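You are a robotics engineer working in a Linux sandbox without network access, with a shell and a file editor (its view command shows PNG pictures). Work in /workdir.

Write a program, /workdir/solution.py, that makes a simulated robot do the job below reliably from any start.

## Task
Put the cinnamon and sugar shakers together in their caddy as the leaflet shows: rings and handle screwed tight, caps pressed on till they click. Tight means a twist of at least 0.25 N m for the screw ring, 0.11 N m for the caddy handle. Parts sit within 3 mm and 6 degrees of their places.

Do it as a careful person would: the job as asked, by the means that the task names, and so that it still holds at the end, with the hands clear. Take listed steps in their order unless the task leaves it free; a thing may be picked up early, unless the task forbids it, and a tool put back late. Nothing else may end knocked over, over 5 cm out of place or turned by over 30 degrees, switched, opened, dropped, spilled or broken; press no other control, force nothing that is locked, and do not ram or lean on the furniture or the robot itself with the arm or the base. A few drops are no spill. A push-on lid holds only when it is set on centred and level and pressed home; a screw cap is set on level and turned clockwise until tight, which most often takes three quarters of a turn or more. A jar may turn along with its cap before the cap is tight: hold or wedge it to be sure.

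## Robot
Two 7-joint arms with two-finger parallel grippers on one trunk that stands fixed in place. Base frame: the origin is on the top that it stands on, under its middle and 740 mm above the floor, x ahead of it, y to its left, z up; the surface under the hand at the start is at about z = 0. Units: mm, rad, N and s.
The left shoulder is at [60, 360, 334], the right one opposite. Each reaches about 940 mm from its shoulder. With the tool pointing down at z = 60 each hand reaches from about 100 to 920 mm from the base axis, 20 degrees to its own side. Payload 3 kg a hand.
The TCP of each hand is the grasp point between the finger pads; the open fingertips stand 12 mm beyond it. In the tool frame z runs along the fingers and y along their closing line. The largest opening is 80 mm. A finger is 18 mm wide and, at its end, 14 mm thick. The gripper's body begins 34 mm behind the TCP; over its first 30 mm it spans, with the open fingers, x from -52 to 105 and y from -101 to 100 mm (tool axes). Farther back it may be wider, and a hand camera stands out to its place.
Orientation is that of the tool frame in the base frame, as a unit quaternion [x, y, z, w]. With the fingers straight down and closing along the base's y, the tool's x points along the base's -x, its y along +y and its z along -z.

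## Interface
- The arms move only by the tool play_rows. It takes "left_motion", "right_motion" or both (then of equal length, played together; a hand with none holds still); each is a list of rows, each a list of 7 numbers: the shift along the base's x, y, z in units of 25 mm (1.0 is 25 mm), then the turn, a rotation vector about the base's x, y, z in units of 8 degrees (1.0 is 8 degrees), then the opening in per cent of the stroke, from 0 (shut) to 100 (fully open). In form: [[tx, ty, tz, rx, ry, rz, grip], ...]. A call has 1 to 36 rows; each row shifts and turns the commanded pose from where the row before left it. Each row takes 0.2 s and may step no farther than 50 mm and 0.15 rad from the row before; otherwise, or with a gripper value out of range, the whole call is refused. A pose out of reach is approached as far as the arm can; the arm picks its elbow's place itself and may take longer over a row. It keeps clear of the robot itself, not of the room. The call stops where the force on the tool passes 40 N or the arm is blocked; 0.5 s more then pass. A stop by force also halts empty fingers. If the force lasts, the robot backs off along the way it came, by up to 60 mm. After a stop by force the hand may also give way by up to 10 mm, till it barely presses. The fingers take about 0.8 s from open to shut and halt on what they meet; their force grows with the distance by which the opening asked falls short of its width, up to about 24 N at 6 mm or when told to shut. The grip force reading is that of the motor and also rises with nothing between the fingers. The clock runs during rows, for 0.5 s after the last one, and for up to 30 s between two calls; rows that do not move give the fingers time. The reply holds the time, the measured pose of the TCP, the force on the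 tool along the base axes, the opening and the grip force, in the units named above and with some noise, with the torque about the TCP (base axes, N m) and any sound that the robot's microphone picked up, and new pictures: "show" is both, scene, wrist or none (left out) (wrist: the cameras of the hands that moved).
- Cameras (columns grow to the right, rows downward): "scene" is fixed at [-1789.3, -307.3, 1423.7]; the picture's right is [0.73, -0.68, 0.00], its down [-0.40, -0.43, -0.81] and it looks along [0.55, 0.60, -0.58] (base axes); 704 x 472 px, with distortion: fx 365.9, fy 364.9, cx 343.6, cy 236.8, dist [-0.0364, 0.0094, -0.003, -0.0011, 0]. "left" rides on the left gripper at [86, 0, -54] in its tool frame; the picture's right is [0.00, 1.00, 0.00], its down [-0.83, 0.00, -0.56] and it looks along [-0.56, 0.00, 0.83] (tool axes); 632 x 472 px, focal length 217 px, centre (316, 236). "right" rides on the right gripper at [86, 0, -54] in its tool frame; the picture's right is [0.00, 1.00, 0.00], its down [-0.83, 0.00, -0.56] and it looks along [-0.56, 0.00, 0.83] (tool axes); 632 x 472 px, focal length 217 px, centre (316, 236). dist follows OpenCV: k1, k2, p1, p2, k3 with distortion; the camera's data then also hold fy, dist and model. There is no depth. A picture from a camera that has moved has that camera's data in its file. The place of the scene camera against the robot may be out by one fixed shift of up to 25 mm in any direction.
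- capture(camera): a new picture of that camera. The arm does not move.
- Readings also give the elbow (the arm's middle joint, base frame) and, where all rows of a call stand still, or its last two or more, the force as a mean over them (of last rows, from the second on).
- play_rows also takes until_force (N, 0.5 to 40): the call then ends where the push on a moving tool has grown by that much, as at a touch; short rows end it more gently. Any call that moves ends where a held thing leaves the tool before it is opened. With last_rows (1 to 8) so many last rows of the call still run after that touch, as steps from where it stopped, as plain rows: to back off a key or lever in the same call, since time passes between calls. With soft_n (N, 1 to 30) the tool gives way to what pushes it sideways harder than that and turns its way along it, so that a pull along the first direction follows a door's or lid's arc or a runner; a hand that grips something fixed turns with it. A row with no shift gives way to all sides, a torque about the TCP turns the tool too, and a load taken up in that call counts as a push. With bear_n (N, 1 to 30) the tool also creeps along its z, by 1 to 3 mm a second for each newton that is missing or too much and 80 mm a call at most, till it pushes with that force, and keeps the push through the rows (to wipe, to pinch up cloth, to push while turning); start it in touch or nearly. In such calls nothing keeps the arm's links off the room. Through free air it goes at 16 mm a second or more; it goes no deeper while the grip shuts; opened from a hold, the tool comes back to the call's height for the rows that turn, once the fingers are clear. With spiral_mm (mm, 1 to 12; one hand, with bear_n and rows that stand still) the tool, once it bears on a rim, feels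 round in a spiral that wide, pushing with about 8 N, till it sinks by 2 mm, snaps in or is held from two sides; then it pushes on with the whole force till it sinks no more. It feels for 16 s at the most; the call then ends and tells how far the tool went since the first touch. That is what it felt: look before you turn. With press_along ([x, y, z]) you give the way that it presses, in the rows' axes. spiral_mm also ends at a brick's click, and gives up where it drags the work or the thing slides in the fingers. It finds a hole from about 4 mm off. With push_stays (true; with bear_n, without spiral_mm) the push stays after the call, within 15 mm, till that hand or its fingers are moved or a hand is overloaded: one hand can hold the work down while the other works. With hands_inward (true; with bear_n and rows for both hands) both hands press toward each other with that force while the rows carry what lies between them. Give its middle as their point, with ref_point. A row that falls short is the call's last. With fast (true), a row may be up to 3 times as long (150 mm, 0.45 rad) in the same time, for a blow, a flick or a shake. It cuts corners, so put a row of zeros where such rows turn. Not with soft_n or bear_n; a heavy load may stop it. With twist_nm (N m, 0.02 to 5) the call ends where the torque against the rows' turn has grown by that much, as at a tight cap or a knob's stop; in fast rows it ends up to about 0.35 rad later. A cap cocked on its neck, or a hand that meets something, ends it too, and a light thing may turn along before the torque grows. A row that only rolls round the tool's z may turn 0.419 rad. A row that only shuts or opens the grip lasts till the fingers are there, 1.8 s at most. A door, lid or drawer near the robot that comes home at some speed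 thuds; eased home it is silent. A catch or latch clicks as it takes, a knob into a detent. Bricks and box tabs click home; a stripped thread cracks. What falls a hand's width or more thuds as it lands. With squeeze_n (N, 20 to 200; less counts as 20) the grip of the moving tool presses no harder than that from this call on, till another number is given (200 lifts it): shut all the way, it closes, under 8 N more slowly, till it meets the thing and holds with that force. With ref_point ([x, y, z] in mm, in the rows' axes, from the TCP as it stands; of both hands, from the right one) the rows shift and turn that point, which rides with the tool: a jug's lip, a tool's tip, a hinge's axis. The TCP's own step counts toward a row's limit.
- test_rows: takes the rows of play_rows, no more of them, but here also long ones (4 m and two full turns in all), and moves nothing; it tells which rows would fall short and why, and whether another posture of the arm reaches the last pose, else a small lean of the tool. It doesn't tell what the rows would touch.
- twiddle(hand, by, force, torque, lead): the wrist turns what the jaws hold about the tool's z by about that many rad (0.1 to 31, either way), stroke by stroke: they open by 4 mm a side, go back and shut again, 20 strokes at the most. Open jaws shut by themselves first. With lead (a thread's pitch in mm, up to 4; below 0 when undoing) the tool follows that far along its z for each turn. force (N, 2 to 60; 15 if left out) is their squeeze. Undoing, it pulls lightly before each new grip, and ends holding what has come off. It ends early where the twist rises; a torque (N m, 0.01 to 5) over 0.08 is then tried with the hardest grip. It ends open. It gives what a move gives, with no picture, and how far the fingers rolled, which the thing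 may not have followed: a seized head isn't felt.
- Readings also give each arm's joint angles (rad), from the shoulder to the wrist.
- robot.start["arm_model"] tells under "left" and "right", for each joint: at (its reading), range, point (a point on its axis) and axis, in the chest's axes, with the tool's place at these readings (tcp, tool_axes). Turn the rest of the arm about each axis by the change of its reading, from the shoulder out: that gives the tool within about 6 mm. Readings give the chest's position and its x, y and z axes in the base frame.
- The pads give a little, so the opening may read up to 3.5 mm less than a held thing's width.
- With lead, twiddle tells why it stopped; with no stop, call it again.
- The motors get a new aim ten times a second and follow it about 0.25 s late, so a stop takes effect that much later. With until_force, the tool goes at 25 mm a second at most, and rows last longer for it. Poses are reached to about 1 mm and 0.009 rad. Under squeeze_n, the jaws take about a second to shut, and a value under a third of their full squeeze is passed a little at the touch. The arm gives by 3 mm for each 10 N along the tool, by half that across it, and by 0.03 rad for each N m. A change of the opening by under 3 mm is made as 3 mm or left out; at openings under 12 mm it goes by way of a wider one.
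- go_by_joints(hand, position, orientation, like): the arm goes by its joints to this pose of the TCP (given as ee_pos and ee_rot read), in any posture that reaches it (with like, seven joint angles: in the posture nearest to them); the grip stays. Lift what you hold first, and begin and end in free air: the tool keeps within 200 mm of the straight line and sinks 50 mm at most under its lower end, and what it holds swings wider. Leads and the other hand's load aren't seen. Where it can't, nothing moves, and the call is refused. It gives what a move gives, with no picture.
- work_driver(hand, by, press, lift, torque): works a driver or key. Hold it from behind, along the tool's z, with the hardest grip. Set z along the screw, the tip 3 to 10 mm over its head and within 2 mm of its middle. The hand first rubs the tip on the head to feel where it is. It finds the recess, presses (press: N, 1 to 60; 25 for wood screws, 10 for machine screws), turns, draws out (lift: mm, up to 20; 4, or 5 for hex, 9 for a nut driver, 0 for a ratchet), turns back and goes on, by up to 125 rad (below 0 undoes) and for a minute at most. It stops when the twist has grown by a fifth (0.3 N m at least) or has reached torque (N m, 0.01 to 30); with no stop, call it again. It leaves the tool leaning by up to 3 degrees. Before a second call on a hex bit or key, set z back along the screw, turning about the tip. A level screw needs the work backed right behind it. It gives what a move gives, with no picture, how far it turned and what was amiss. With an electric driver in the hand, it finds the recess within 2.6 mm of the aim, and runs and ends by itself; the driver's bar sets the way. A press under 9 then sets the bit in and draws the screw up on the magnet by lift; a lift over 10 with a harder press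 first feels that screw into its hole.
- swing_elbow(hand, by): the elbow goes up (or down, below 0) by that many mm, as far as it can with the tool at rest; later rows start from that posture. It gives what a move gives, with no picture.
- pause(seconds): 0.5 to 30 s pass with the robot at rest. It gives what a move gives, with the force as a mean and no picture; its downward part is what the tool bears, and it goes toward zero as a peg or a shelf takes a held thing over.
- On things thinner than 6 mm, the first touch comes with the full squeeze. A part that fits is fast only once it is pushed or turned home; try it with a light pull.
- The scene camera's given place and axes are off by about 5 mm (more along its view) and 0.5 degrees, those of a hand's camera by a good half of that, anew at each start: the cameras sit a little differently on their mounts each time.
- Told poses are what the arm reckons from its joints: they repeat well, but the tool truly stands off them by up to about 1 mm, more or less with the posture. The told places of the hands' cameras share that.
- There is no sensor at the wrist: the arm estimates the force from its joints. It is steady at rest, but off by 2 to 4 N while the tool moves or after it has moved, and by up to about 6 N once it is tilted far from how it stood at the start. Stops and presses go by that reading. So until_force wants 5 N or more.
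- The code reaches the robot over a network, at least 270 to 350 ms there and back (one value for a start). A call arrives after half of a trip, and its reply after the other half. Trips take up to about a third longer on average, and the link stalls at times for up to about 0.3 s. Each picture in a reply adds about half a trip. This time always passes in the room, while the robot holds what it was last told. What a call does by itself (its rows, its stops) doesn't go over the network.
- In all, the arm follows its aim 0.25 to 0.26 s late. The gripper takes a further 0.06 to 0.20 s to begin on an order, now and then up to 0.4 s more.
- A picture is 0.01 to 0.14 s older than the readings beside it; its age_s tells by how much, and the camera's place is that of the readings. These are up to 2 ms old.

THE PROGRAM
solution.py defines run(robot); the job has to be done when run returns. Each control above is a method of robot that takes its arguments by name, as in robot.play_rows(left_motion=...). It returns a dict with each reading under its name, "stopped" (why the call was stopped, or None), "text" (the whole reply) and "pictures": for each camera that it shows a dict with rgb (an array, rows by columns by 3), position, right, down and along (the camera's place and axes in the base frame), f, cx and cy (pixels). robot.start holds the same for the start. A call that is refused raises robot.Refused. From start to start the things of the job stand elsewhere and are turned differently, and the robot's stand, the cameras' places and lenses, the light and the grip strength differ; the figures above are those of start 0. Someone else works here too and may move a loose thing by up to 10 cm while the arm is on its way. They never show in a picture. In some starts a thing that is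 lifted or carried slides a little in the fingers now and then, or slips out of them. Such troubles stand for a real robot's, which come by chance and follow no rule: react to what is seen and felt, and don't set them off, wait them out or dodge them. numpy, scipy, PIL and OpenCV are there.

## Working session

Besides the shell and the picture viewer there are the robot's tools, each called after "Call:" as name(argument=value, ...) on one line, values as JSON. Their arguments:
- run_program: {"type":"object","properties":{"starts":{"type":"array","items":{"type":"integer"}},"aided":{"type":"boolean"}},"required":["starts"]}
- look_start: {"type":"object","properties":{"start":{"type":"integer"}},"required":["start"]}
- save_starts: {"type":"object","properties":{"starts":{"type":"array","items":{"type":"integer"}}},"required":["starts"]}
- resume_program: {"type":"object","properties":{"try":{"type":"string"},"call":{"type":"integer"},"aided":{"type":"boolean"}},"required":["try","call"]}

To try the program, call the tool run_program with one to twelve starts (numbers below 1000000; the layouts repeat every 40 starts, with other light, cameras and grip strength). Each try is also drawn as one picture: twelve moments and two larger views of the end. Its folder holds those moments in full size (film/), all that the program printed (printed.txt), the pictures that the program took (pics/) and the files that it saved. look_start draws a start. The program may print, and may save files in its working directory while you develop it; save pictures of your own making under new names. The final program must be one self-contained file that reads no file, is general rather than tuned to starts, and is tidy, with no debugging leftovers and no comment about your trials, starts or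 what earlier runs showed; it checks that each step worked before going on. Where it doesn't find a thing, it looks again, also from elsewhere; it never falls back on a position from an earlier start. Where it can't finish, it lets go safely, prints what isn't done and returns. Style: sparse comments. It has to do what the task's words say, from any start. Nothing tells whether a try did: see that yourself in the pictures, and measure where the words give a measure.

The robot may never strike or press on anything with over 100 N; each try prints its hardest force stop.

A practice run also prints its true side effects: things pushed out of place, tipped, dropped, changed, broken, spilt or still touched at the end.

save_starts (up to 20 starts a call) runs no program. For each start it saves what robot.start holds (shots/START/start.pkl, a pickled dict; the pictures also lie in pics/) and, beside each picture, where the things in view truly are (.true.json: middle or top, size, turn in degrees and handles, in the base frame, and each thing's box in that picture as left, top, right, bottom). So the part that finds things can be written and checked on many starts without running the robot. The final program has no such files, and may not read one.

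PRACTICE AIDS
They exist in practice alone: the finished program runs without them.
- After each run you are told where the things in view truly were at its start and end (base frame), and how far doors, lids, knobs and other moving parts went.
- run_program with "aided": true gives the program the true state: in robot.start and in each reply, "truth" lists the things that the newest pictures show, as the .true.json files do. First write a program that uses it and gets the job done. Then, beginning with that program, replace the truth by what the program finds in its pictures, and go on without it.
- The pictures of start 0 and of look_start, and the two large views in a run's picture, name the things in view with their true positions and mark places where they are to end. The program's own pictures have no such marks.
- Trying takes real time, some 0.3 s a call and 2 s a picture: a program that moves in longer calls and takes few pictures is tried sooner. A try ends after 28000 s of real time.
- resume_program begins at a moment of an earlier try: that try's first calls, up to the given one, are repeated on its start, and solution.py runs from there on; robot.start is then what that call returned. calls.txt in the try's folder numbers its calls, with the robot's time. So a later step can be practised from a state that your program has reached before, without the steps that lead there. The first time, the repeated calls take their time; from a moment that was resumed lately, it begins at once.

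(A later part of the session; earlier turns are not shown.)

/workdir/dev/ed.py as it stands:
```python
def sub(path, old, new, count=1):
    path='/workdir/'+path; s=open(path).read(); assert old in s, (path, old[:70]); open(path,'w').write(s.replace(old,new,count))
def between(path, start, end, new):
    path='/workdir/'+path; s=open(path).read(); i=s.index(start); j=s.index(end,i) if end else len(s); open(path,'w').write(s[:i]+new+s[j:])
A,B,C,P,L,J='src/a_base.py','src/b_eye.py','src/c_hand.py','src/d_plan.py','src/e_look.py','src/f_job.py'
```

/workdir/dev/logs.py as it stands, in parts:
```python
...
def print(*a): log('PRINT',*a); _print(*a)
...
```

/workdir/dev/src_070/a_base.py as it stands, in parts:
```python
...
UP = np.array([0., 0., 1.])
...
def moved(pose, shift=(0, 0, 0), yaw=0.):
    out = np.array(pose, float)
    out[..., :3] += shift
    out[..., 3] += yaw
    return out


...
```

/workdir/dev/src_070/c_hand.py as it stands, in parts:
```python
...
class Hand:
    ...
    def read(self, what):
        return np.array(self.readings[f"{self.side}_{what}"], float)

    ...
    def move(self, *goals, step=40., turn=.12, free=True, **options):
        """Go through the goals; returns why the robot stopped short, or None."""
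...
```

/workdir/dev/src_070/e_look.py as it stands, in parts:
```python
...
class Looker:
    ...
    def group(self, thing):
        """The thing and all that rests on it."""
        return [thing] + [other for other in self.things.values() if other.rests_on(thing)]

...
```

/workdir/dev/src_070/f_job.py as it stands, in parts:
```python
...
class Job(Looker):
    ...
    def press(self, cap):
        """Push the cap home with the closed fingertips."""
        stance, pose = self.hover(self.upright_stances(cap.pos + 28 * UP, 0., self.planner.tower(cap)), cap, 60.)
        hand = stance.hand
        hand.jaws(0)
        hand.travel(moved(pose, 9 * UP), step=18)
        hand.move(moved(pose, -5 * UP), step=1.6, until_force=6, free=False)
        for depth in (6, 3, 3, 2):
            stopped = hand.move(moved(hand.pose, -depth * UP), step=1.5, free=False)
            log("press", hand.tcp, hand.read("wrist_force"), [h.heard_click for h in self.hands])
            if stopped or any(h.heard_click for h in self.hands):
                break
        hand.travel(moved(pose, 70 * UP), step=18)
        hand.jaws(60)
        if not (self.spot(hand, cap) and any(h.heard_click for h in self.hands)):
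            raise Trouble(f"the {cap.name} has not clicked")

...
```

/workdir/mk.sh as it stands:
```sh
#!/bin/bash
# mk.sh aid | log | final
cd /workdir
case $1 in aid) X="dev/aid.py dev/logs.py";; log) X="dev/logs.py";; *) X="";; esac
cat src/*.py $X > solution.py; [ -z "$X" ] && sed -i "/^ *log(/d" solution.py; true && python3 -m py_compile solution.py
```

View /workdir/pics/last.png

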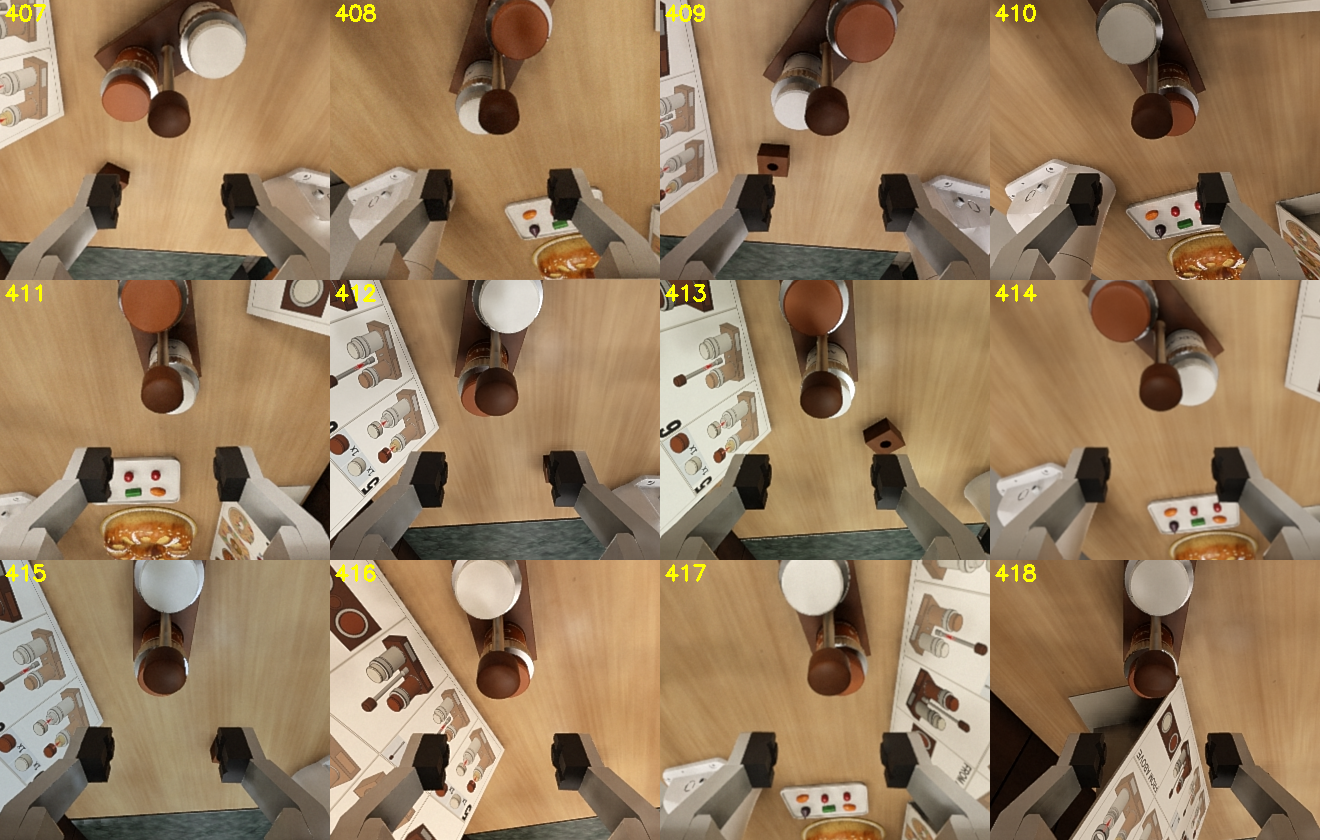

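```bash
cd /workdir && sed -n 455,471p runs/072_start411/calls.txt | tr '\n' ';'; echo; python3 - <<'E'
import glob,re
import numpy as np
rows=[]
for f in sorted(glob.glob('runs/06[5-8]*/log.txt')+glob.glob('runs/071*/log.txt')):
    cur=None
    for l in open(f):
        if '] PRESS' in l: cur=dict(run=f[5:17],touch=None,p=[]); rows.append(cur)
        elif cur is not None and 'BRING' in l: cur=None
        elif cur is not None and 'changed by as' in l and cur['touch'] is None: cur['touch']=float(re.search(r', ([\d.]+)\] \[',l).group(1))
        elif cur is not None and '] press' in l:
            v=[float(x) for x in re.findall(r'-?\d+\.\d*',l.split('press')[1])]; cur['p'].append((v[2],v[5]))
print(len(rows), np.bincount([len(r['p']) for r in rows]))
print(np.sort([r['touch'] or 0 for r in rows]))
for r in rows:
    if len(r['p'])>2: print(r)
E
```

```text
455 959.8 s play_rows;456 960.2 s capture;457 962.5 s play_rows;458 966.5 s go_by_joints;459 966.9 s test_rows;460 968.5 s play_rows;461 968.9 s capture;462 970.5 s play_rows;463 972.1 s play_rows;464 973.9 s play_rows;465 975.6 s play_rows;466 976.9 s play_rows;467 978.2 s play_rows;468 979.4 s play_rows;469 981.4 s play_rows;470 983.1 s play_rows;471 983.5 s capture;
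108 [ 0 33 55 20]
[123.3 123.7 123.7 123.9 124.  124.  124.  124.  124.1 124.1 124.1 124.1
 124.2 124.2 124.2 124.2 124.2 124.2 124.2 124.3 124.3 124.3 124.3 124.3
 124.3 124.3 124.3 124.3 124.3 124.3 124.4 124.4 124.4 124.4 124.4 124.4
 124.4 124.4 124.4 124.4 124.4 124.4 124.4 124.4 124.4 124.4 124.4 124.4
 124.4 124.4 124.4 124.4 124.5 124.5 124.5 124.5 124.5 124.5 124.5 124.5
 124.5 124.5 124.5 124.5 124.5 124.6 124.6 124.6 124.6 124.6 124.6 124.6
 124.6 124.6 124.6 124.6 124.6 124.6 124.6 124.6 124.6 124.6 124.7 124.7
 124.7 124.7 124.7 124.7 124.7 124.7 124.7 124.7 124.7 124.7 124.8 124.8
 124.8 124.8 124.8 124.8 124.8 124.9 124.9 125.  125.  125.1 125.2 125.3]
{'run': '065_start271', 'touch': 124.8, 'p': [(124.5, 10.0), (124.3, 17.6), (123.6, 19.2)]}
{'run': '065_start272', 'touch': 124.4, 'p': [(124.0, 13.9), (123.9, 20.3), (123.3, 26.2)]}
{'run': '066_start274', 'touch': 124.2, 'p': [(123.7, 14.8), (123.6, 19.7), (122.5, 25.3)]}
{'run': '066_start280', 'touch': 124.7, 'p': [(124.2, 15.6), (124.1, 19.5), (123.3, 25.5)]}
{'run': '066_start281', 'touch': 124.5, 'p': [(124.1, 15.0), (123.8, 21.5), (123.0, 25.4)]}
{'run': '066_start285', 'touch': 124.4, 'p': [(124.2, 9.4), (124.0, 18.5), (122.9, 20.4)]}
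{'run': '067_start290', 'touch': 124.5, 'p': [(124.1, 12.3), (124.0, 16.2), (123.4, 21.4)]}
{'run': '067_start292', 'touch': 124.3, 'p': [(123.9, 13.9), (123.8, 19.8), (122.9, 27.6)]}
{'run': '067_start292', 'touch': 124.5, 'p': [(124.0, 12.7), (123.9, 19.3), (122.9, 23.6)]}
{'run': '067_start294', 'touch': 124.4, 'p': [(124.1, 12.6), (124.0, 17.3), (123.2, 24.1)]}
{'run': '067_start296', 'touch': 124.6, 'p': [(124.2, 11.8), (124.1, 17.7), (123.2, 22.3)]}
{'run': '067_start297', 'touch': 124.4, 'p': [(124.0, 13.0), (124.1, 17.6), (122.9, 23.1)]}
{'run': '068_start301', 'touch': 124.6, 'p': [(124.2, 13.0), (124.0, 19.3), (123.2, 22.8)]}
{'run': '068_start304', 'touch': 124.2, 'p': [(123.9, 11.4), (124.1, 15.7), (122.8, 20.2)]}
{'run': '068_start307', 'touch': 123.9, 'p': [(123.6, 10.3), (123.5, 14.2), (122.3, 20.5)]}
{'run': '071_start322', 'touch': 124.4, 'p': [(123.8, 12.8), (123.7, 19.8), (122.9, 23.4)]}
{'run': '071_start323', 'touch': 124.5, 'p': [(124.3, 12.6), (124.1, 18.4), (122.9, 21.0)]}
{'run': '071_start325', 'touch': 124.4, 'p': [(124.0, 11.9), (124.0, 15.5), (123.2, 22.7)]}
{'run': '071_start326', 'touch': 124.5, 'p': [(124.1, 12.7), (124.1, 19.4), (123.1, 25.1)]}
{'run': '071_start347', 'touch': 124.1, 'p': [(123.7, 11.1), (123.6, 17.5), (122.7, 20.1)]}
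```

```bash
cd /workdir && cat > solution.py <<'E'
def run(robot):
    s=robot.start
    print(s['right_ee_pos'],s['right_wrist_force'])
    for i in range(7):
        r=robot.play_rows(right_motion=[[0,0,-.05,0,0,0,0]]*2)
        print(r['right_ee_pos'],r['right_wrist_force'],r['stopped'],[l for l in r['text'].splitlines() if l.startswith('heard')])
        if r['stopped'] or r['right_wrist_force'][2]>35: break
    robot.play_rows(right_motion=[[0,0,.5,0,0,0,0]]*8)
E
```

```text
(no output)
```

Call:
resume_program(try="072_start411", call=468)

```text
start 411: the program ran to its end; ended at 988 s after 5 calls; force stops 0; side effects: none; picture: runs/073_start411/film.png
truly, at the start (base frame, mm): shaker caddy middle [366.0, 191.0, 19.0], turned -24.0 degrees; cinnamon shaker middle [374.0, -31.0, 41.0], turned -76.0 degrees; gold sieve middle [349.0, 471.0, 12.0], turned -118.0 degrees; sugar shaker middle [323.0, 728.0, 41.0], turned 139.0 degrees; silver sieve middle [80.0, 100.0, 12.0], turned -170.0 degrees; screw ring middle [152.0, 234.0, 7.0], turned -163.0 degrees; brown cap middle [410.0, 322.0, 8.0], turned 71.0 degrees; screw ring middle [203.0, 384.0, 7.0], turned 103.0 degrees; white cap middle [301.0, 299.0, 8.0], turned 177.0 degrees; caddy handle middle [165.0, 593.0, 77.0], turned 86.0 degrees; handle holder middle [165.0, 593.0, 15.0], turned -94.0 degrees; leaflet middle [591.0, 338.0, 133.0], turned -88.0 degrees; candied cherry middle [373.0, -196.0, 14.0], turned 20.0 degrees
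truly, at the end (base frame, mm): shaker caddy middle [400.0, 120.0, 19.0], turned -80.0 degrees; cinnamon shaker middle [393.0, 163.0, 49.0], turned 121.0 degrees; gold sieve middle [393.0, 163.0, 95.0], turned 12.0 degrees; sugar shaker middle [409.0, 77.0, 49.0], turned -143.0 degrees; screw ring middle [393.0, 163.0, 86.0], turned -64.0 degrees; brown cap middle [393.0, 163.0, 103.0], turned 60.0 degrees; screw ring middle [409.0, 77.0, 86.0], turned 50.0 degrees; white cap middle [409.0, 77.0, 103.0], turned 143.0 degrees; caddy handle middle [165.0, 593.0, 77.0], turned 86.0 degrees; leaflet middle [591.0, 338.0, 133.0], turned -88.0 degrees; fruit dish middle [317.0, -230.0, 6.0], turned -90.0 degrees
[409.9, 77.6, 123.6] [-1.6, -3.0, 19.0]
[409.8, 77.0, 122.8] [-3.6, -3.6, 23.0] None ['heard: snap']
[410.0, 77.2, 122.8] [-4.1, -4.4, 28.0] None []
[410.2, 78.0, 122.7] [-5.9, -6.4, 34.8] None []
[410.4, 78.4, 122.8] [-7.0, -7.9, 39.5] None []
```

```bash
cd /workdir/dev && python3 - <<'E'
from ed import *
sub(J,'''        for depth in (6, 3, 3, 2):
            stopped = hand.move(moved(hand.pose, -depth * UP), step=1.5, free=False)
''','''        for _ in range(12):
            stopped = hand.move(moved(hand.pose, -3 * UP), step=1.5, free=False)
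''')
sub(J,'''            if stopped or any(h.heard_click for h in self.hands):''','''            if stopped or hand.read("wrist_force")[2] > 32 or any(h.heard_click for h in self.hands):''')
E
cd .. && ./mk.sh log && cp -r src dev/src_074
```

```text
(no output)
```

Call:
run_program(starts=[419,420,421,422,423,424,425,426,429,431,432,433])

```text
start 419: the program ran to its end; ended at 1085 s after 507 calls; force stops 0; side effects: none; picture: runs/074_start419/film.png
truly, at the start (base frame, mm): shaker caddy middle [293.0, -18.0, 19.0], turned -100.0 degrees; cinnamon shaker middle [115.0, -64.0, 41.0], turned 0.0 degrees; gold sieve middle [111.0, 87.0, 12.0], turned -175.0 degrees; sugar shaker middle [326.0, 120.0, 41.0], turned 16.0 degrees; silver sieve middle [271.0, -152.0, 12.0], turned -77.0 degrees; screw ring middle [177.0, -153.0, 7.0], turned -114.0 degrees; brown cap middle [376.0, -219.0, 8.0], turned -148.0 degrees; screw ring middle [293.0, 336.0, 7.0], turned -2.0 degrees; white cap middle [429.0, 243.0, 8.0], turned -96.0 degrees; caddy handle middle [287.0, 247.0, 77.0], turned 126.0 degrees; leaflet middle [582.0, -29.0, 133.0], turned -88.0 degrees; handle holder middle [287.0, 247.0, 15.0], turned -54.0 degrees; candied orange middle [374.0, -563.0, 12.0], turned -15.0 degrees; fruit dish middle [317.0, -530.0, 6.0], turned -90.0 degrees
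truly, at the end (base frame, mm): shaker caddy middle [340.0, -21.0, 19.0], turned -42.0 degrees; cinnamon shaker middle [307.0, 7.0, 49.0], turned 162.0 degrees; sugar shaker middle [372.0, -51.0, 49.0], turned 175.0 degrees; silver sieve middle [373.0, -50.0, 95.0], turned 111.0 degrees; screw ring middle [307.0, 7.0, 86.0], turned -98.0 degrees; brown cap middle [306.0, 7.0, 103.0], turned -142.0 degrees; screw ring middle [372.0, -51.0, 86.0], turned -105.0 degrees; white cap middle [373.0, -50.0, 103.0], turned -111.0 degrees; caddy handle middle [340.0, -21.0, 98.0], turned 104.0 degrees; leaflet middle [623.0, -780.0, 133.0], turned -90.0 degrees
The shakers stand assembled in their caddy.

start 420: the program ran to its end; ended at 1248 s after 556 calls; force stops 0; side effects: none; picture: runs/074_start420/film.png
truly, at the start (base frame, mm): shaker caddy middle [290.0, -72.0, 19.0], turned -101.0 degrees; cinnamon shaker middle [357.0, -294.0, 41.0], turned 5.0 degrees; sugar shaker middle [64.0, 234.0, 41.0], turned 55.0 degrees; silver sieve middle [171.0, -232.0, 12.0], turned 65.0 degrees; screw ring middle [161.0, -100.0, 7.0], turned 117.0 degrees; brown cap middle [397.0, -108.0, 8.0], turned -61.0 degrees; screw ring middle [388.0, 259.0, 7.0], turned 35.0 degrees; white cap middle [260.0, 374.0, 8.0], turned -49.0 degrees; caddy handle middle [284.0, 278.0, 77.0], turned 60.0 degrees; leaflet middle [555.0, 89.0, 133.0], turned -88.0 degrees; handle holder middle [284.0, 278.0, 15.0], turned -120.0 degrees; candied orange middle [374.0, -563.0, 12.0], turned -15.0 degrees; fruit dish middle [317.0, -530.0, 6.0], turned -90.0 degrees; candied pumpkin strip middle [319.0, -562.0, 11.0], turned 9.0 degrees; candied orange middle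 [261.0, -497.0, 12.0], turned 18.0 degrees
truly, at the end (base frame, mm): shaker caddy middle [321.0, -59.0, 19.0], turned -104.0 degrees; cinnamon shaker middle [331.0, -16.0, 49.0], turned 174.0 degrees; sugar shaker middle [311.0, -102.0, 49.0], turned -106.0 degrees; screw ring middle [331.0, -16.0, 86.0], turned 109.0 degrees; brown cap middle [331.0, -17.0, 103.0], turned -45.0 degrees; screw ring middle [311.0, -102.0, 86.0], turned 21.0 degrees; white cap middle [311.0, -102.0, 103.0], turned -147.0 degrees; caddy handle middle [321.0, -59.0, 98.0], turned 87.0 degrees; leaflet middle [623.0, -780.0, 133.0], turned -90.0 degrees
Trying again with the cinnamon shaker: it slipped out of the fingers
The shakers stand assembled in their caddy.

start 421: the program ran to its end; ended at 1047 s after 470 calls; force stops 1, the hardest at 40 N; side effects: none; picture: runs/074_start421/film.png
truly, at the start (base frame, mm): shaker caddy middle [321.0, 175.0, 19.0], turned -154.0 degrees; cinnamon shaker middle [256.0, 25.0, 41.0], turned -124.0 degrees; gold sieve middle [232.0, -113.0, 12.0], turned -105.0 degrees; sugar shaker middle [73.0, 108.0, 41.0], turned -129.0 degrees; silver sieve middle [358.0, -308.0, 12.0], turned 6.0 degrees; screw ring middle [322.0, -131.0, 7.0], turned -8.0 degrees; brown cap middle [172.0, -23.0, 8.0], turned 38.0 degrees; white cap middle [457.0, 297.0, 8.0], turned -100.0 degrees; caddy handle middle [225.0, 331.0, 77.0], turned 66.0 degrees; leaflet middle [554.0, -33.0, 133.0], turned -88.0 degrees; handle holder middle [225.0, 331.0, 15.0], turned -114.0 degrees; candied cherry middle [323.0, -446.0, 14.0], turned 20.0 degrees
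truly, at the end (base frame, mm): shaker caddy middle [360.0, 60.0, 19.0], turned -90.0 degrees; cinnamon shaker middle [360.0, 105.0, 49.0], turned 35.0 degrees; sugar shaker middle [360.0, 15.0, 49.0], turned 0.0 degrees; screw ring middle [360.0, 15.0, 86.0], turned -11.0 degrees; brown cap middle [360.0, 105.0, 103.0], turned 14.0 degrees; screw ring middle [360.0, 105.0, 86.0], turned 94.0 degrees; white cap middle [360.0, 15.0, 103.0], turned -117.0 degrees; caddy handle middle [360.0, 60.0, 98.0], turned 23.0 degrees; leaflet middle [573.0, -730.0, 133.0], turned -90.0 degrees
The shakers stand assembled in their caddy.

start 422: the program ran to its end; ended at 1093 s after 477 calls; force stops 0; side effects: none; picture: runs/074_start422/film.png
truly, at the start (base frame, mm): shaker caddy middle [153.0, -39.0, 19.0], turned 52.0 degrees; cinnamon shaker middle [305.0, -422.0, 41.0], turned -65.0 degrees; gold sieve middle [152.0, 120.0, 12.0], turned 92.0 degrees; sugar shaker middle [343.0, 95.0, 41.0], turned 53.0 degrees; silver sieve middle [164.0, -212.0, 12.0], turned 175.0 degrees; screw ring middle [210.0, -347.0, 7.0], turned -62.0 degrees; brown cap middle [278.0, -144.0, 8.0], turned -73.0 degrees; screw ring middle [233.0, 129.0, 7.0], turned -63.0 degrees; white cap middle [361.0, 12.0, 8.0], turned -69.0 degrees; caddy handle middle [261.0, 224.0, 77.0], turned 94.0 degrees; leaflet middle [532.0, -74.0, 133.0], turned -93.0 degrees; candied cherry middle [323.0, -545.0, 14.0], turned 20.0 degrees; candied cherry middle [267.0, -548.0, 14.0], turned -1.0 degrees; candied orange middle [324.0, -613.0, 12.0], turned -15.0 degrees; fruit dish middle [267.0, -580.0, 6.0], turned -90.0 degrees
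truly, at the end (base frame, mm): shaker caddy middle [420.0, 282.0, 19.0], turned -24.0 degrees; cinnamon shaker middle [381.0, 299.0, 49.0], turned 114.0 degrees; sugar shaker middle [460.0, 265.0, 49.0], turned -133.0 degrees; silver sieve middle [460.0, 265.0, 95.0], turned 40.0 degrees; screw ring middle [381.0, 299.0, 86.0], turned -65.0 degrees; brown cap middle [381.0, 299.0, 103.0], turned -21.0 degrees; screw ring middle [460.0, 265.0, 86.0], turned -87.0 degrees; white cap middle [460.0, 265.0, 103.0], turned -66.0 degrees; caddy handle middle [420.0, 282.0, 98.0], turned 9.0 degrees; leaflet middle [573.0, -830.0, 133.0], turned -90.0 degrees
The shakers stand assembled in their caddy.

start 423: the program ran to its end; ended at 1081 s after 472 calls; force stops 0; side effects: none; picture: runs/074_start423/film.png
truly, at the start (base frame, mm): shaker caddy middle [210.0, -57.0, 19.0], turned -146.0 degrees; cinnamon shaker middle [334.0, -412.0, 41.0], turned -84.0 degrees; gold sieve middle [144.0, -183.0, 12.0], turned -31.0 degrees; sugar shaker middle [431.0, -79.0, 41.0], turned 19.0 degrees; silver sieve middle [327.0, -197.0, 12.0], turned 142.0 degrees; screw ring middle [336.0, -322.0, 7.0], turned 53.0 degrees; brown cap middle [401.0, -399.0, 8.0], turned -89.0 degrees; screw ring middle [359.0, 60.0, 7.0], turned -79.0 degrees; white cap middle [173.0, 113.0, 8.0], turned 176.0 degrees; caddy handle middle [362.0, 142.0, 77.0], turned 86.0 degrees; leaflet middle [596.0, -163.0, 133.0], turned -88.0 degrees; candied cherry middle [373.0, -595.0, 14.0], turned 20.0 degrees; candied cherry middle [317.0, -598.0, 14.0], turned -1.0 degrees; candied orange middle [374.0, -663.0, 12.0], turned -15.0 degrees; candied pumpkin strip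 middle [319.0, -662.0, 11.0], turned 9.0 degrees; fruit dish middle [317.0, -630.0, 6.0], turned -90.0 degrees
truly, at the end (base frame, mm): shaker caddy middle [283.0, -104.0, 19.0], turned -136.0 degrees; cinnamon shaker middle [315.0, -72.0, 49.0], turned 140.0 degrees; sugar shaker middle [251.0, -134.0, 49.0], turned 170.0 degrees; screw ring middle [315.0, -72.0, 86.0], turned 31.0 degrees; brown cap middle [315.0, -72.0, 103.0], turned -41.0 degrees; screw ring middle [251.0, -134.0, 86.0], turned -114.0 degrees; white cap middle [251.0, -134.0, 103.0], turned 169.0 degrees; caddy handle middle [283.0, -104.0, 98.0], turned 51.0 degrees; leaflet middle [623.0, -880.0, 133.0], turned -90.0 degrees; candied orange middle [374.0, -663.0, 12.0], turned -15.0 degrees; candied pumpkin strip middle [319.0, -662.0, 11.0], turned 9.0 degrees; candied cherry middle [373.0, -595.0, 14.0], turned 20.0 degrees
The shakers stand assembled in their caddy.

start 424: the program ran to its end; ended at 1063 s after 479 calls; force stops 0; side effects: none; picture: runs/074_start424/film.png
truly, at the start (base frame, mm): shaker caddy middle [330.0, 45.0, 19.0], turned -173.0 degrees; cinnamon shaker middle [249.0, -191.0, 41.0], turned 174.0 degrees; gold sieve middle [210.0, 212.0, 12.0], turned 127.0 degrees; sugar shaker middle [289.0, 163.0, 41.0], turned 8.0 degrees; silver sieve middle [189.0, -21.0, 12.0], turned 43.0 degrees; screw ring middle [335.0, -318.0, 7.0], turned -175.0 degrees; brown cap middle [336.0, -217.0, 8.0], turned 45.0 degrees; screw ring middle [336.0, -65.0, 7.0], turned 60.0 degrees; white cap middle [489.0, 207.0, 8.0], turned -2.0 degrees; caddy handle middle [302.0, 259.0, 77.0], turned 103.0 degrees; leaflet middle [590.0, -52.0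, 133.0], turned -96.0 degrees; handle holder middle [302.0, 259.0, 15.0], turned -77.0 degrees
truly, at the end (base frame, mm): shaker caddy middle [398.0, 41.0, 19.0], turned 101.0 degrees; cinnamon shaker middle [406.0, -2.0, 49.0], turned 22.0 degrees; sugar shaker middle [391.0, 84.0, 49.0], turned -140.0 degrees; silver sieve middle [390.0, 84.0, 96.0], turned -58.0 degrees; screw ring middle [406.0, -2.0, 86.0], turned 156.0 degrees; brown cap middle [406.0, -2.0, 103.0], turned 56.0 degrees; screw ring middle [391.0, 84.0, 86.0], turned 149.0 degrees; white cap middle [390.0, 84.0, 103.0], turned -1.0 degrees; caddy handle middle [398.0, 41.0, 98.0], turned 158.0 degrees; leaflet middle [623.0, -780.0, 133.0], turned -90.0 degrees
Trying again with the brown cap: the jaws missed the brown cap and stand 0 mm apart
The shakers stand assembled in their caddy.

start 425: the program ran to its end; ended at 1070 s after 474 calls; force stops 0; side effects: none; picture: runs/074_start425/film.png
truly, at the start (base frame, mm): shaker caddy middle [298.0, 10.0, 19.0], turned -100.0 degrees; gold sieve middle [131.0, 5.0, 12.0], turned 39.0 degrees; silver sieve middle [93.0, -131.0, 12.0], turned -108.0 degrees; screw ring middle [419.0, 18.0, 7.0], turned 31.0 degrees; brown cap middle [184.0, 198.0, 8.0], turned 82.0 degrees; screw ring middle [401.0, 168.0, 7.0], turned -22.0 degrees; white cap middle [366.0, 290.0, 8.0], turned 23.0 degrees; caddy handle middle [287.0, 298.0, 77.0], turned 54.0 degrees; leaflet middle [581.0, 29.0, 133.0], turned -90.0 degrees; handle holder middle [287.0, 298.0, 15.0], turned -126.0 degrees
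truly, at the end (base frame, mm): shaker caddy middle [299.0, 7.0, 19.0], turned -111.0 degrees; cinnamon shaker middle [314.0, 49.0, 49.0], turned 2.0 degrees; sugar shaker middle [283.0, -34.0, 49.0], turned 14.0 degrees; screw ring middle [314.0, 49.0, 86.0], turned 27.0 degrees; brown cap middle [314.0, 49.0, 103.0], turned 22.0 degrees; screw ring middle [283.0, -34.0, 86.0], turned -71.0 degrees; white cap middle [283.0, -34.0, 103.0], turned -35.0 degrees; caddy handle middle [299.0, 7.0, 98.0], turned 93.0 degrees; leaflet middle [623.0, -730.0, 133.0], turned -90.0 degrees
The shakers stand assembled in their caddy.

start 426: the program ran to its end; ended at 1108 s after 483 calls; force stops 0; side effects: none; picture: runs/074_start426/film.png
truly, at the start (base frame, mm): shaker caddy middle [86.0, 143.0, 19.0], turned 103.0 degrees; cinnamon shaker middle [260.0, 122.0, 41.0], turned -108.0 degrees; gold sieve middle [438.0, 510.0, 12.0], turned 30.0 degrees; sugar shaker middle [399.0, 589.0, 41.0], turned -177.0 degrees; silver sieve middle [285.0, 230.0, 12.0], turned 143.0 degrees; screw ring middle [270.0, 424.0, 7.0], turned -20.0 degrees; brown cap middle [316.0, -12.0, 8.0], turned 85.0 degrees; screw ring middle [438.0, 320.0, 7.0], turned 172.0 degrees; white cap middle [288.0, 325.0, 8.0], turned 144.0 degrees; caddy handle middle [324.0, 622.0, 77.0], turned 108.0 degrees; leaflet middle [599.0, 289.0, 133.0], turned -90.0 degrees; handle holder middle [324.0, 622.0, 15.0], turned -72.0 degrees
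truly, at the end (base frame, mm): shaker caddy middle [399.0, -39.0, 19.0], turned 74.0 degrees; cinnamon shaker middle [387.0, -82.0, 49.0], turned 40.0 degrees; sugar shaker middle [411.0, 4.0, 49.0], turned -85.0 degrees; screw ring middle [411.0, 4.0, 86.0], turned -112.0 degrees; brown cap middle [387.0, -82.0, 103.0], turned 79.0 degrees; screw ring middle [387.0, -82.0, 86.0], turned 116.0 degrees; white cap middle [410.0, 4.0, 103.0], turned 83.0 degrees; caddy handle middle [399.0, -39.0, 98.0], turned 14.0 degrees; candied orange middle [319.0, -764.0, 12.0], turned 21.0 degrees; paper crown middle [302.0, -875.0, 20.0], turned -90.0 degrees; fruit dish middle [317.0, -730.0, 6.0], turned -90.0 degrees; handle holder middle [324.0, 622.0, 15.0], turned -72.0 degrees
Trying again with the silver sieve: the jaws missed the silver sieve and stand 0 mm apart
The shakers stand assembled in their caddy.

start 429: the program ran to its end; ended at 1077 s after 464 calls; force stops 0; side effects: none; picture: runs/074_start429/film.png
truly, at the start (base frame, mm): shaker caddy middle [336.0, -14.0, 19.0], turned 3.0 degrees; cinnamon shaker middle [382.0, -394.0, 41.0], turned -94.0 degrees; gold sieve middle [295.0, -231.0, 12.0], turned -179.0 degrees; silver sieve middle [314.0, -313.0, 12.0], turned 144.0 degrees; screw ring middle [275.0, -110.0, 7.0], turned 90.0 degrees; brown cap middle [263.0, -464.0, 8.0], turned 61.0 degrees; screw ring middle [107.0, -9.0, 7.0], turned 77.0 degrees; white cap middle [194.0, 247.0, 8.0], turned 127.0 degrees; caddy handle middle [421.0, 147.0, 77.0], turned 98.0 degrees; leaflet middle [618.0, -93.0, 133.0], turned -91.0 degrees; candied cherry middle [373.0, -595.0, 14.0], turned 20.0 degrees; candied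 cherry middle [317.0, -598.0, 14.0], turned -1.0 degrees; handle holder middle [421.0, 147.0, 15.0], turned -82.0 degrees; candied orange middle [261.0, -597.0, 12.0], turned 18.0 degrees; fruit dish middle [317.0, -630.0, 6.0], turned -90.0 degrees; candied orange middle [374.0, -663.0, 12.0], turned -15.0 degrees
truly, at the end (base frame, mm): shaker caddy middle [382.0, -120.0, 19.0], turned -110.0 degrees; cinnamon shaker middle [397.0, -79.0, 49.0], turned 125.0 degrees; sugar shaker middle [366.0, -160.0, 49.0], turned 158.0 degrees; screw ring middle [366.0, -160.0, 86.0], turned 64.0 degrees; brown cap middle [396.0, -79.0, 103.0], turned 119.0 degrees; screw ring middle [397.0, -79.0, 86.0], turned 102.0 degrees; white cap middle [366.0, -160.0, 103.0], turned -139.0 degrees; caddy handle middle [382.0, -120.0, 98.0], turned 57.0 degrees; leaflet middle [623.0, -880.0, 133.0], turned -90.0 degrees; candied orange middle [374.0, -663.0, 12.0], turned -15.0 degrees; candied pumpkin strip middle [319.0, -662.0, 11.0], turned 9.0 degrees; candied cherry middle [373.0, -595.0, 14.0], turned 20.0 degrees
The shakers stand assembled in their caddy.

start 431: the program ran to its end; ended at 1084 s after 475 calls; force stops 0; side effects: none; picture: runs/074_start431/film.png
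truly, at the start (base frame, mm): shaker caddy middle [367.0, 363.0, 19.0], turned -143.0 degrees; cinnamon shaker middle [262.0, 612.0, 41.0], turned -152.0 degrees; gold sieve middle [164.0, 720.0, 12.0], turned -119.0 degrees; sugar shaker middle [382.0, 617.0, 41.0], turned -71.0 degrees; silver sieve middle [314.0, 512.0, 12.0], turned 82.0 degrees; screw ring middle [395.0, 157.0, 7.0], turned 21.0 degrees; screw ring middle [129.0, 501.0, 7.0], turned -179.0 degrees; white cap middle [272.0, 695.0, 8.0], turned 142.0 degrees; caddy handle middle [377.0, 743.0, 77.0], turned 66.0 degrees; candied orange middle [374.0, -63.0, 12.0], turned -15.0 degrees; fruit dish middle [317.0, -30.0, 6.0], turned -90.0 degrees; leaflet middle [623.0, -280.0, 133.0], turned -90.0 degrees; handle holder middle [377.0, 743.0, 15.0], turned -114.0 degrees
truly, at the end (base frame, mm): shaker caddy middle [419.0, 161.0, 19.0], turned -64.0 degrees; cinnamon shaker middle [401.0, 201.0, 49.0], turned -52.0 degrees; sugar shaker middle [440.0, 122.0, 49.0], turned 30.0 degrees; screw ring middle [401.0, 201.0, 86.0], turned 16.0 degrees; brown cap middle [401.0, 201.0, 103.0], turned -15.0 degrees; screw ring middle [440.0, 122.0, 86.0], turned 73.0 degrees; white cap middle [440.0, 122.0, 103.0], turned 50.0 degrees; caddy handle middle [419.0, 161.0, 98.0], turned -28.0 degrees; handle holder middle [377.0, 743.0, 15.0], turned -114.0 degrees; paper crown middle [302.0, -675.0, 20.0], turned -90.0 degrees
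The shakers stand assembled in their caddy.

start 432: the program ran to its end; ended at 1109 s after 506 calls; force stops 0; side effects: none; picture: runs/074_start432/film.png
truly, at the start (base frame, mm): shaker caddy middle [231.0, -17.0, 19.0], turned -154.0 degrees; cinnamon shaker middle [253.0, -132.0, 41.0], turned -83.0 degrees; sugar shaker middle [419.0, 270.0, 41.0], turned 140.0 degrees; screw ring middle [386.0, -206.0, 7.0], turned -45.0 degrees; screw ring middle [172.0, 252.0, 7.0], turned -175.0 degrees; white cap middle [450.0, 55.0, 8.0], turned -41.0 degrees; caddy handle middle [328.0, 272.0, 77.0], turned 95.0 degrees; leaflet middle [608.0, 44.0, 133.0], turned -88.0 degrees; handle holder middle [328.0, 272.0, 15.0], turned -85.0 degrees; candied cherry middle [373.0, -495.0, 14.0], turned 20.0 degrees
truly, at the end (base frame, mm): shaker caddy middle [378.0, -61.0, 19.0], turned -103.0 degrees; cinnamon shaker middle [388.0, -19.0, 49.0], turned 110.0 degrees; sugar shaker middle [369.0, -105.0, 49.0], turned -62.0 degrees; screw ring middle [369.0, -105.0, 86.0], turned -48.0 degrees; brown cap middle [388.0, -20.0, 103.0], turned -155.0 degrees; screw ring middle [388.0, -19.0, 86.0], turned -25.0 degrees; white cap middle [369.0, -105.0, 103.0], turned -62.0 degrees; caddy handle middle [378.0, -61.0, 98.0], turned 5.0 degrees; leaflet middle [623.0, -780.0, 133.0], turned -90.0 degrees
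Trying again with the silver sieve: the jaws missed the silver sieve and stand 0 mm apart
The shakers stand assembled in their caddy.

start 433: the program ran to its end; ended at 1246 s after 582 calls; force stops 0; side effects: none; picture: runs/074_start433/film.png
truly, at the start (base frame, mm): shaker caddy middle [256.0, 10.0, 19.0], turned -79.0 degrees; cinnamon shaker middle [280.0, -164.0, 41.0], turned 155.0 degrees; sugar shaker middle [321.0, 189.0, 41.0], turned -174.0 degrees; screw ring middle [210.0, -261.0, 7.0], turned 98.0 degrees; brown cap middle [352.0, -268.0, 8.0], turned 69.0 degrees; screw ring middle [129.0, -63.0, 7.0], turned 12.0 degrees; white cap middle [54.0, 187.0, 8.0], turned 161.0 degrees; caddy handle middle [286.0, 292.0, 77.0], turned 76.0 degrees; leaflet middle [558.0, -73.0, 133.0], turned -87.0 degrees
truly, at the end (base frame, mm): shaker caddy middle [340.0, -20.0, 19.0], turned -52.0 degrees; cinnamon shaker middle [312.0, 15.0, 49.0], turned -22.0 degrees; sugar shaker middle [368.0, -56.0, 49.0], turned -26.0 degrees; silver sieve middle [368.0, -56.0, 95.0], turned -179.0 degrees; screw ring middle [368.0, -56.0, 86.0], turned 149.0 degrees; brown cap middle [312.0, 15.0, 103.0], turned 98.0 degrees; screw ring middle [312.0, 15.0, 86.0], turned 6.0 degrees; white cap middle [368.0, -56.0, 103.0], turned -137.0 degrees; caddy handle middle [340.0, -20.0, 98.0], turned 38.0 degrees; leaflet middle [573.0, -780.0, 133.0], turned -90.0 degrees
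Trying again with the caddy: it slipped out of the fingers
The shakers stand assembled in their caddy.
```

```bash
cd /workdir && grep -n -B8 -A6 "passed its limit" runs/074_start421/log.txt | sed -e 's/  */ /g' | cut -c1-200; python3 - <<'E'
import glob,re
import numpy as np
for f in sorted(glob.glob('runs/074*/log.txt')+glob.glob('runs/071*/log.txt')):
    seq=None; out=[]; pr=[]; hd=[]; mode=None
    for l in open(f):
        if ' TIGHTEN' in l: seq=[]; out.append(seq); mode='t'
        elif '] PRESS' in l: pr.append(0); mode='p'
        elif '] SCREW' in l: mode='s'
        elif '] press' in l: pr[-1]=float(re.findall(r'-?\d+\.\d*',l.split('press')[1])[5])
        elif '] released' in l:
            v=[float(x) for x in re.findall(r'-?\d+\.\d*',l.split('released')[1])]
            if mode=='t': seq.append('%d/%d'%(round(v[0]*100),round(v[1]*100)) if max(v)>.15 else '.')
            else: hd.append(round(v[0],2))
    print(f.split('/')[1][-3:],' | '.join(' '.join(s) for s in out),' caps',pr,' handle',hd)
E
```

```text
258-[394] pinpoint white cap 0.61 [366.46 15.63 96. ]
259-[394] PRESS white cap
260-[394] TAKE_STANCE right:[366. 16. 124.] y96 t0 
261-[399] pinpoint? white cap [366.46 15.63 96. ]
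262-[399] pinpoint white cap 0.7 [366.58 15.62 96. ]
263-[402] play_rows right [367.4, 16.1, 125.0] [-2.4, 0.6, -0.4] stopped in row 7 (right hand): the force on the tool changed by as much as was asked; the commanded pose now l []
264-[403] press [367.6 16.1 124.8] [-2.2 1.3 5. ] [False, False]
265-[404] press [367.8 16.6 124.5] [-2.6 0.9 11.4] [False, False]
266:[405] play_rows right [368.0, 16.8, 124.8] [-2.8, 1.2, 2.1] stopped in row 2 (right hand): the force on the tool passed its limit at 40 N (the readings are from after the ['heard: snap']
267-[405] press [368. 16.8 124.8] [-2.8 1.2 2.1] [False, True]
268-[408] pinpoint? white cap [366.58 15.62 96. ]
269-[408] pinpoint white cap 0.72 [366.93 15.44 96. ]
270-[408] BRING handle handle
271-[408] TAKE_STANCE right:[226. 331. 114.] y2 t45 
272-[408] TAKE_STANCE left:[226. 331. 114.] y-10 t45 
320 64/50 31/48 | 89/74 52/62  caps [16.3, 11.2]  handle [0.5, 0.61]
321 61/73 64/61 | . . 61/57 59/48  caps [18.9, 13.8]  handle [0.66, 0.46]
322 66/47 46/54 | 60/42 71/72  caps [23.4, 20.7]  handle [0.76, 0.45]
323 55/47 44/39 | 55/53 44/51  caps [21.0, 17.6]  handle [0.55, 0.66]
324 61/56 43/63 | 65/65 38/38  caps [14.4, 13.8]  handle [0.57, 0.5]
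325 38/61 60/73 | 59/61 54/49  caps [19.3, 22.7]  handle [0.65, 0.53]
326 58/71 43/60 | 29/32 49/64  caps [18.2, 25.1]  handle [0.17, 0.59, 0.64]
347 37/47 58/61 | 8/36 51/67 47/55  caps [20.1, 15.1]  handle [0.57, 0.22]
348 39/55 56/42 | 54/51 19/29 55/67  caps [17.5, 13.3]  handle [0.46, 0.74]
350 69/61 50/50 | 38/41 55/70  caps [12.9, 13.3]  handle [0.31, 0.31]
387 39/52 50/52 | 23/27 19/23 58/39 21/28 34/55  caps [14.6, 14.4]  handle [0.35, 0.42]
388 41/40 32/34 | . 53/54 45/47  caps [18.6, 22.1]  handle [0.47, 0.41]
419 44/45 79/80 | 59/72 64/58  caps [11.1, 17.4]  handle [0.71, 0.66]
420 29/22 47/55 54/64 | 42/58 46/52  caps [13.8, 17.0]  handle [0.25, 0.15, 0.49]
421 53/62 53/50 | 46/54 58/50  caps [16.6, 2.1]  handle [0.54, 0.71]
422 61/72 57/48 | 33/43 53/56  caps [13.2, 14.7]  handle [0.29, 0.53]
423 50/49 26/15 27/32 46/32 | 43/47 53/35  caps [23.1, 17.6]  handle [0.33, 0.41]
424 44/53 75/58 | 72/70 66/66  caps [19.2, 18.0]  handle [0.43, 0.51]
425 49/48 26/19 40/40 | 25/65 61/59 65/49  caps [16.8, 18.6]  handle [0.31, 0.52]
426 45/41 63/54 | 47/41 57/61  caps [19.0, 11.3]  handle [0.22, 0.64]
429 51/50 55/65 | 43/50 60/61  caps [12.7, 20.3]  handle [0.54, 0.75]
431 39/28 31/0 30/48 | 34/34 56/78  caps [14.3, 18.6]  handle [0.43, 0.3]
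432 33/13 18/22 19/12 41/34 45/37 | 46/44 28/34  caps [24.9, 16.5]  handle [0.22, 0.54]
433 69/45 54/49 | 48/65 60/53  caps [11.7, 19.1]  handle [0.29, 0.89]
```

```bash
cd /workdir && ./mk.sh final && python3 dev/lint.py; awk 'length>120' solution.py; cp solution.py dev/solution_final_075.py && md5sum solution.py
```

```text
locate unused local {'score'}
c6aef73218862f8766d1db644cf01eeb  solution.py
```

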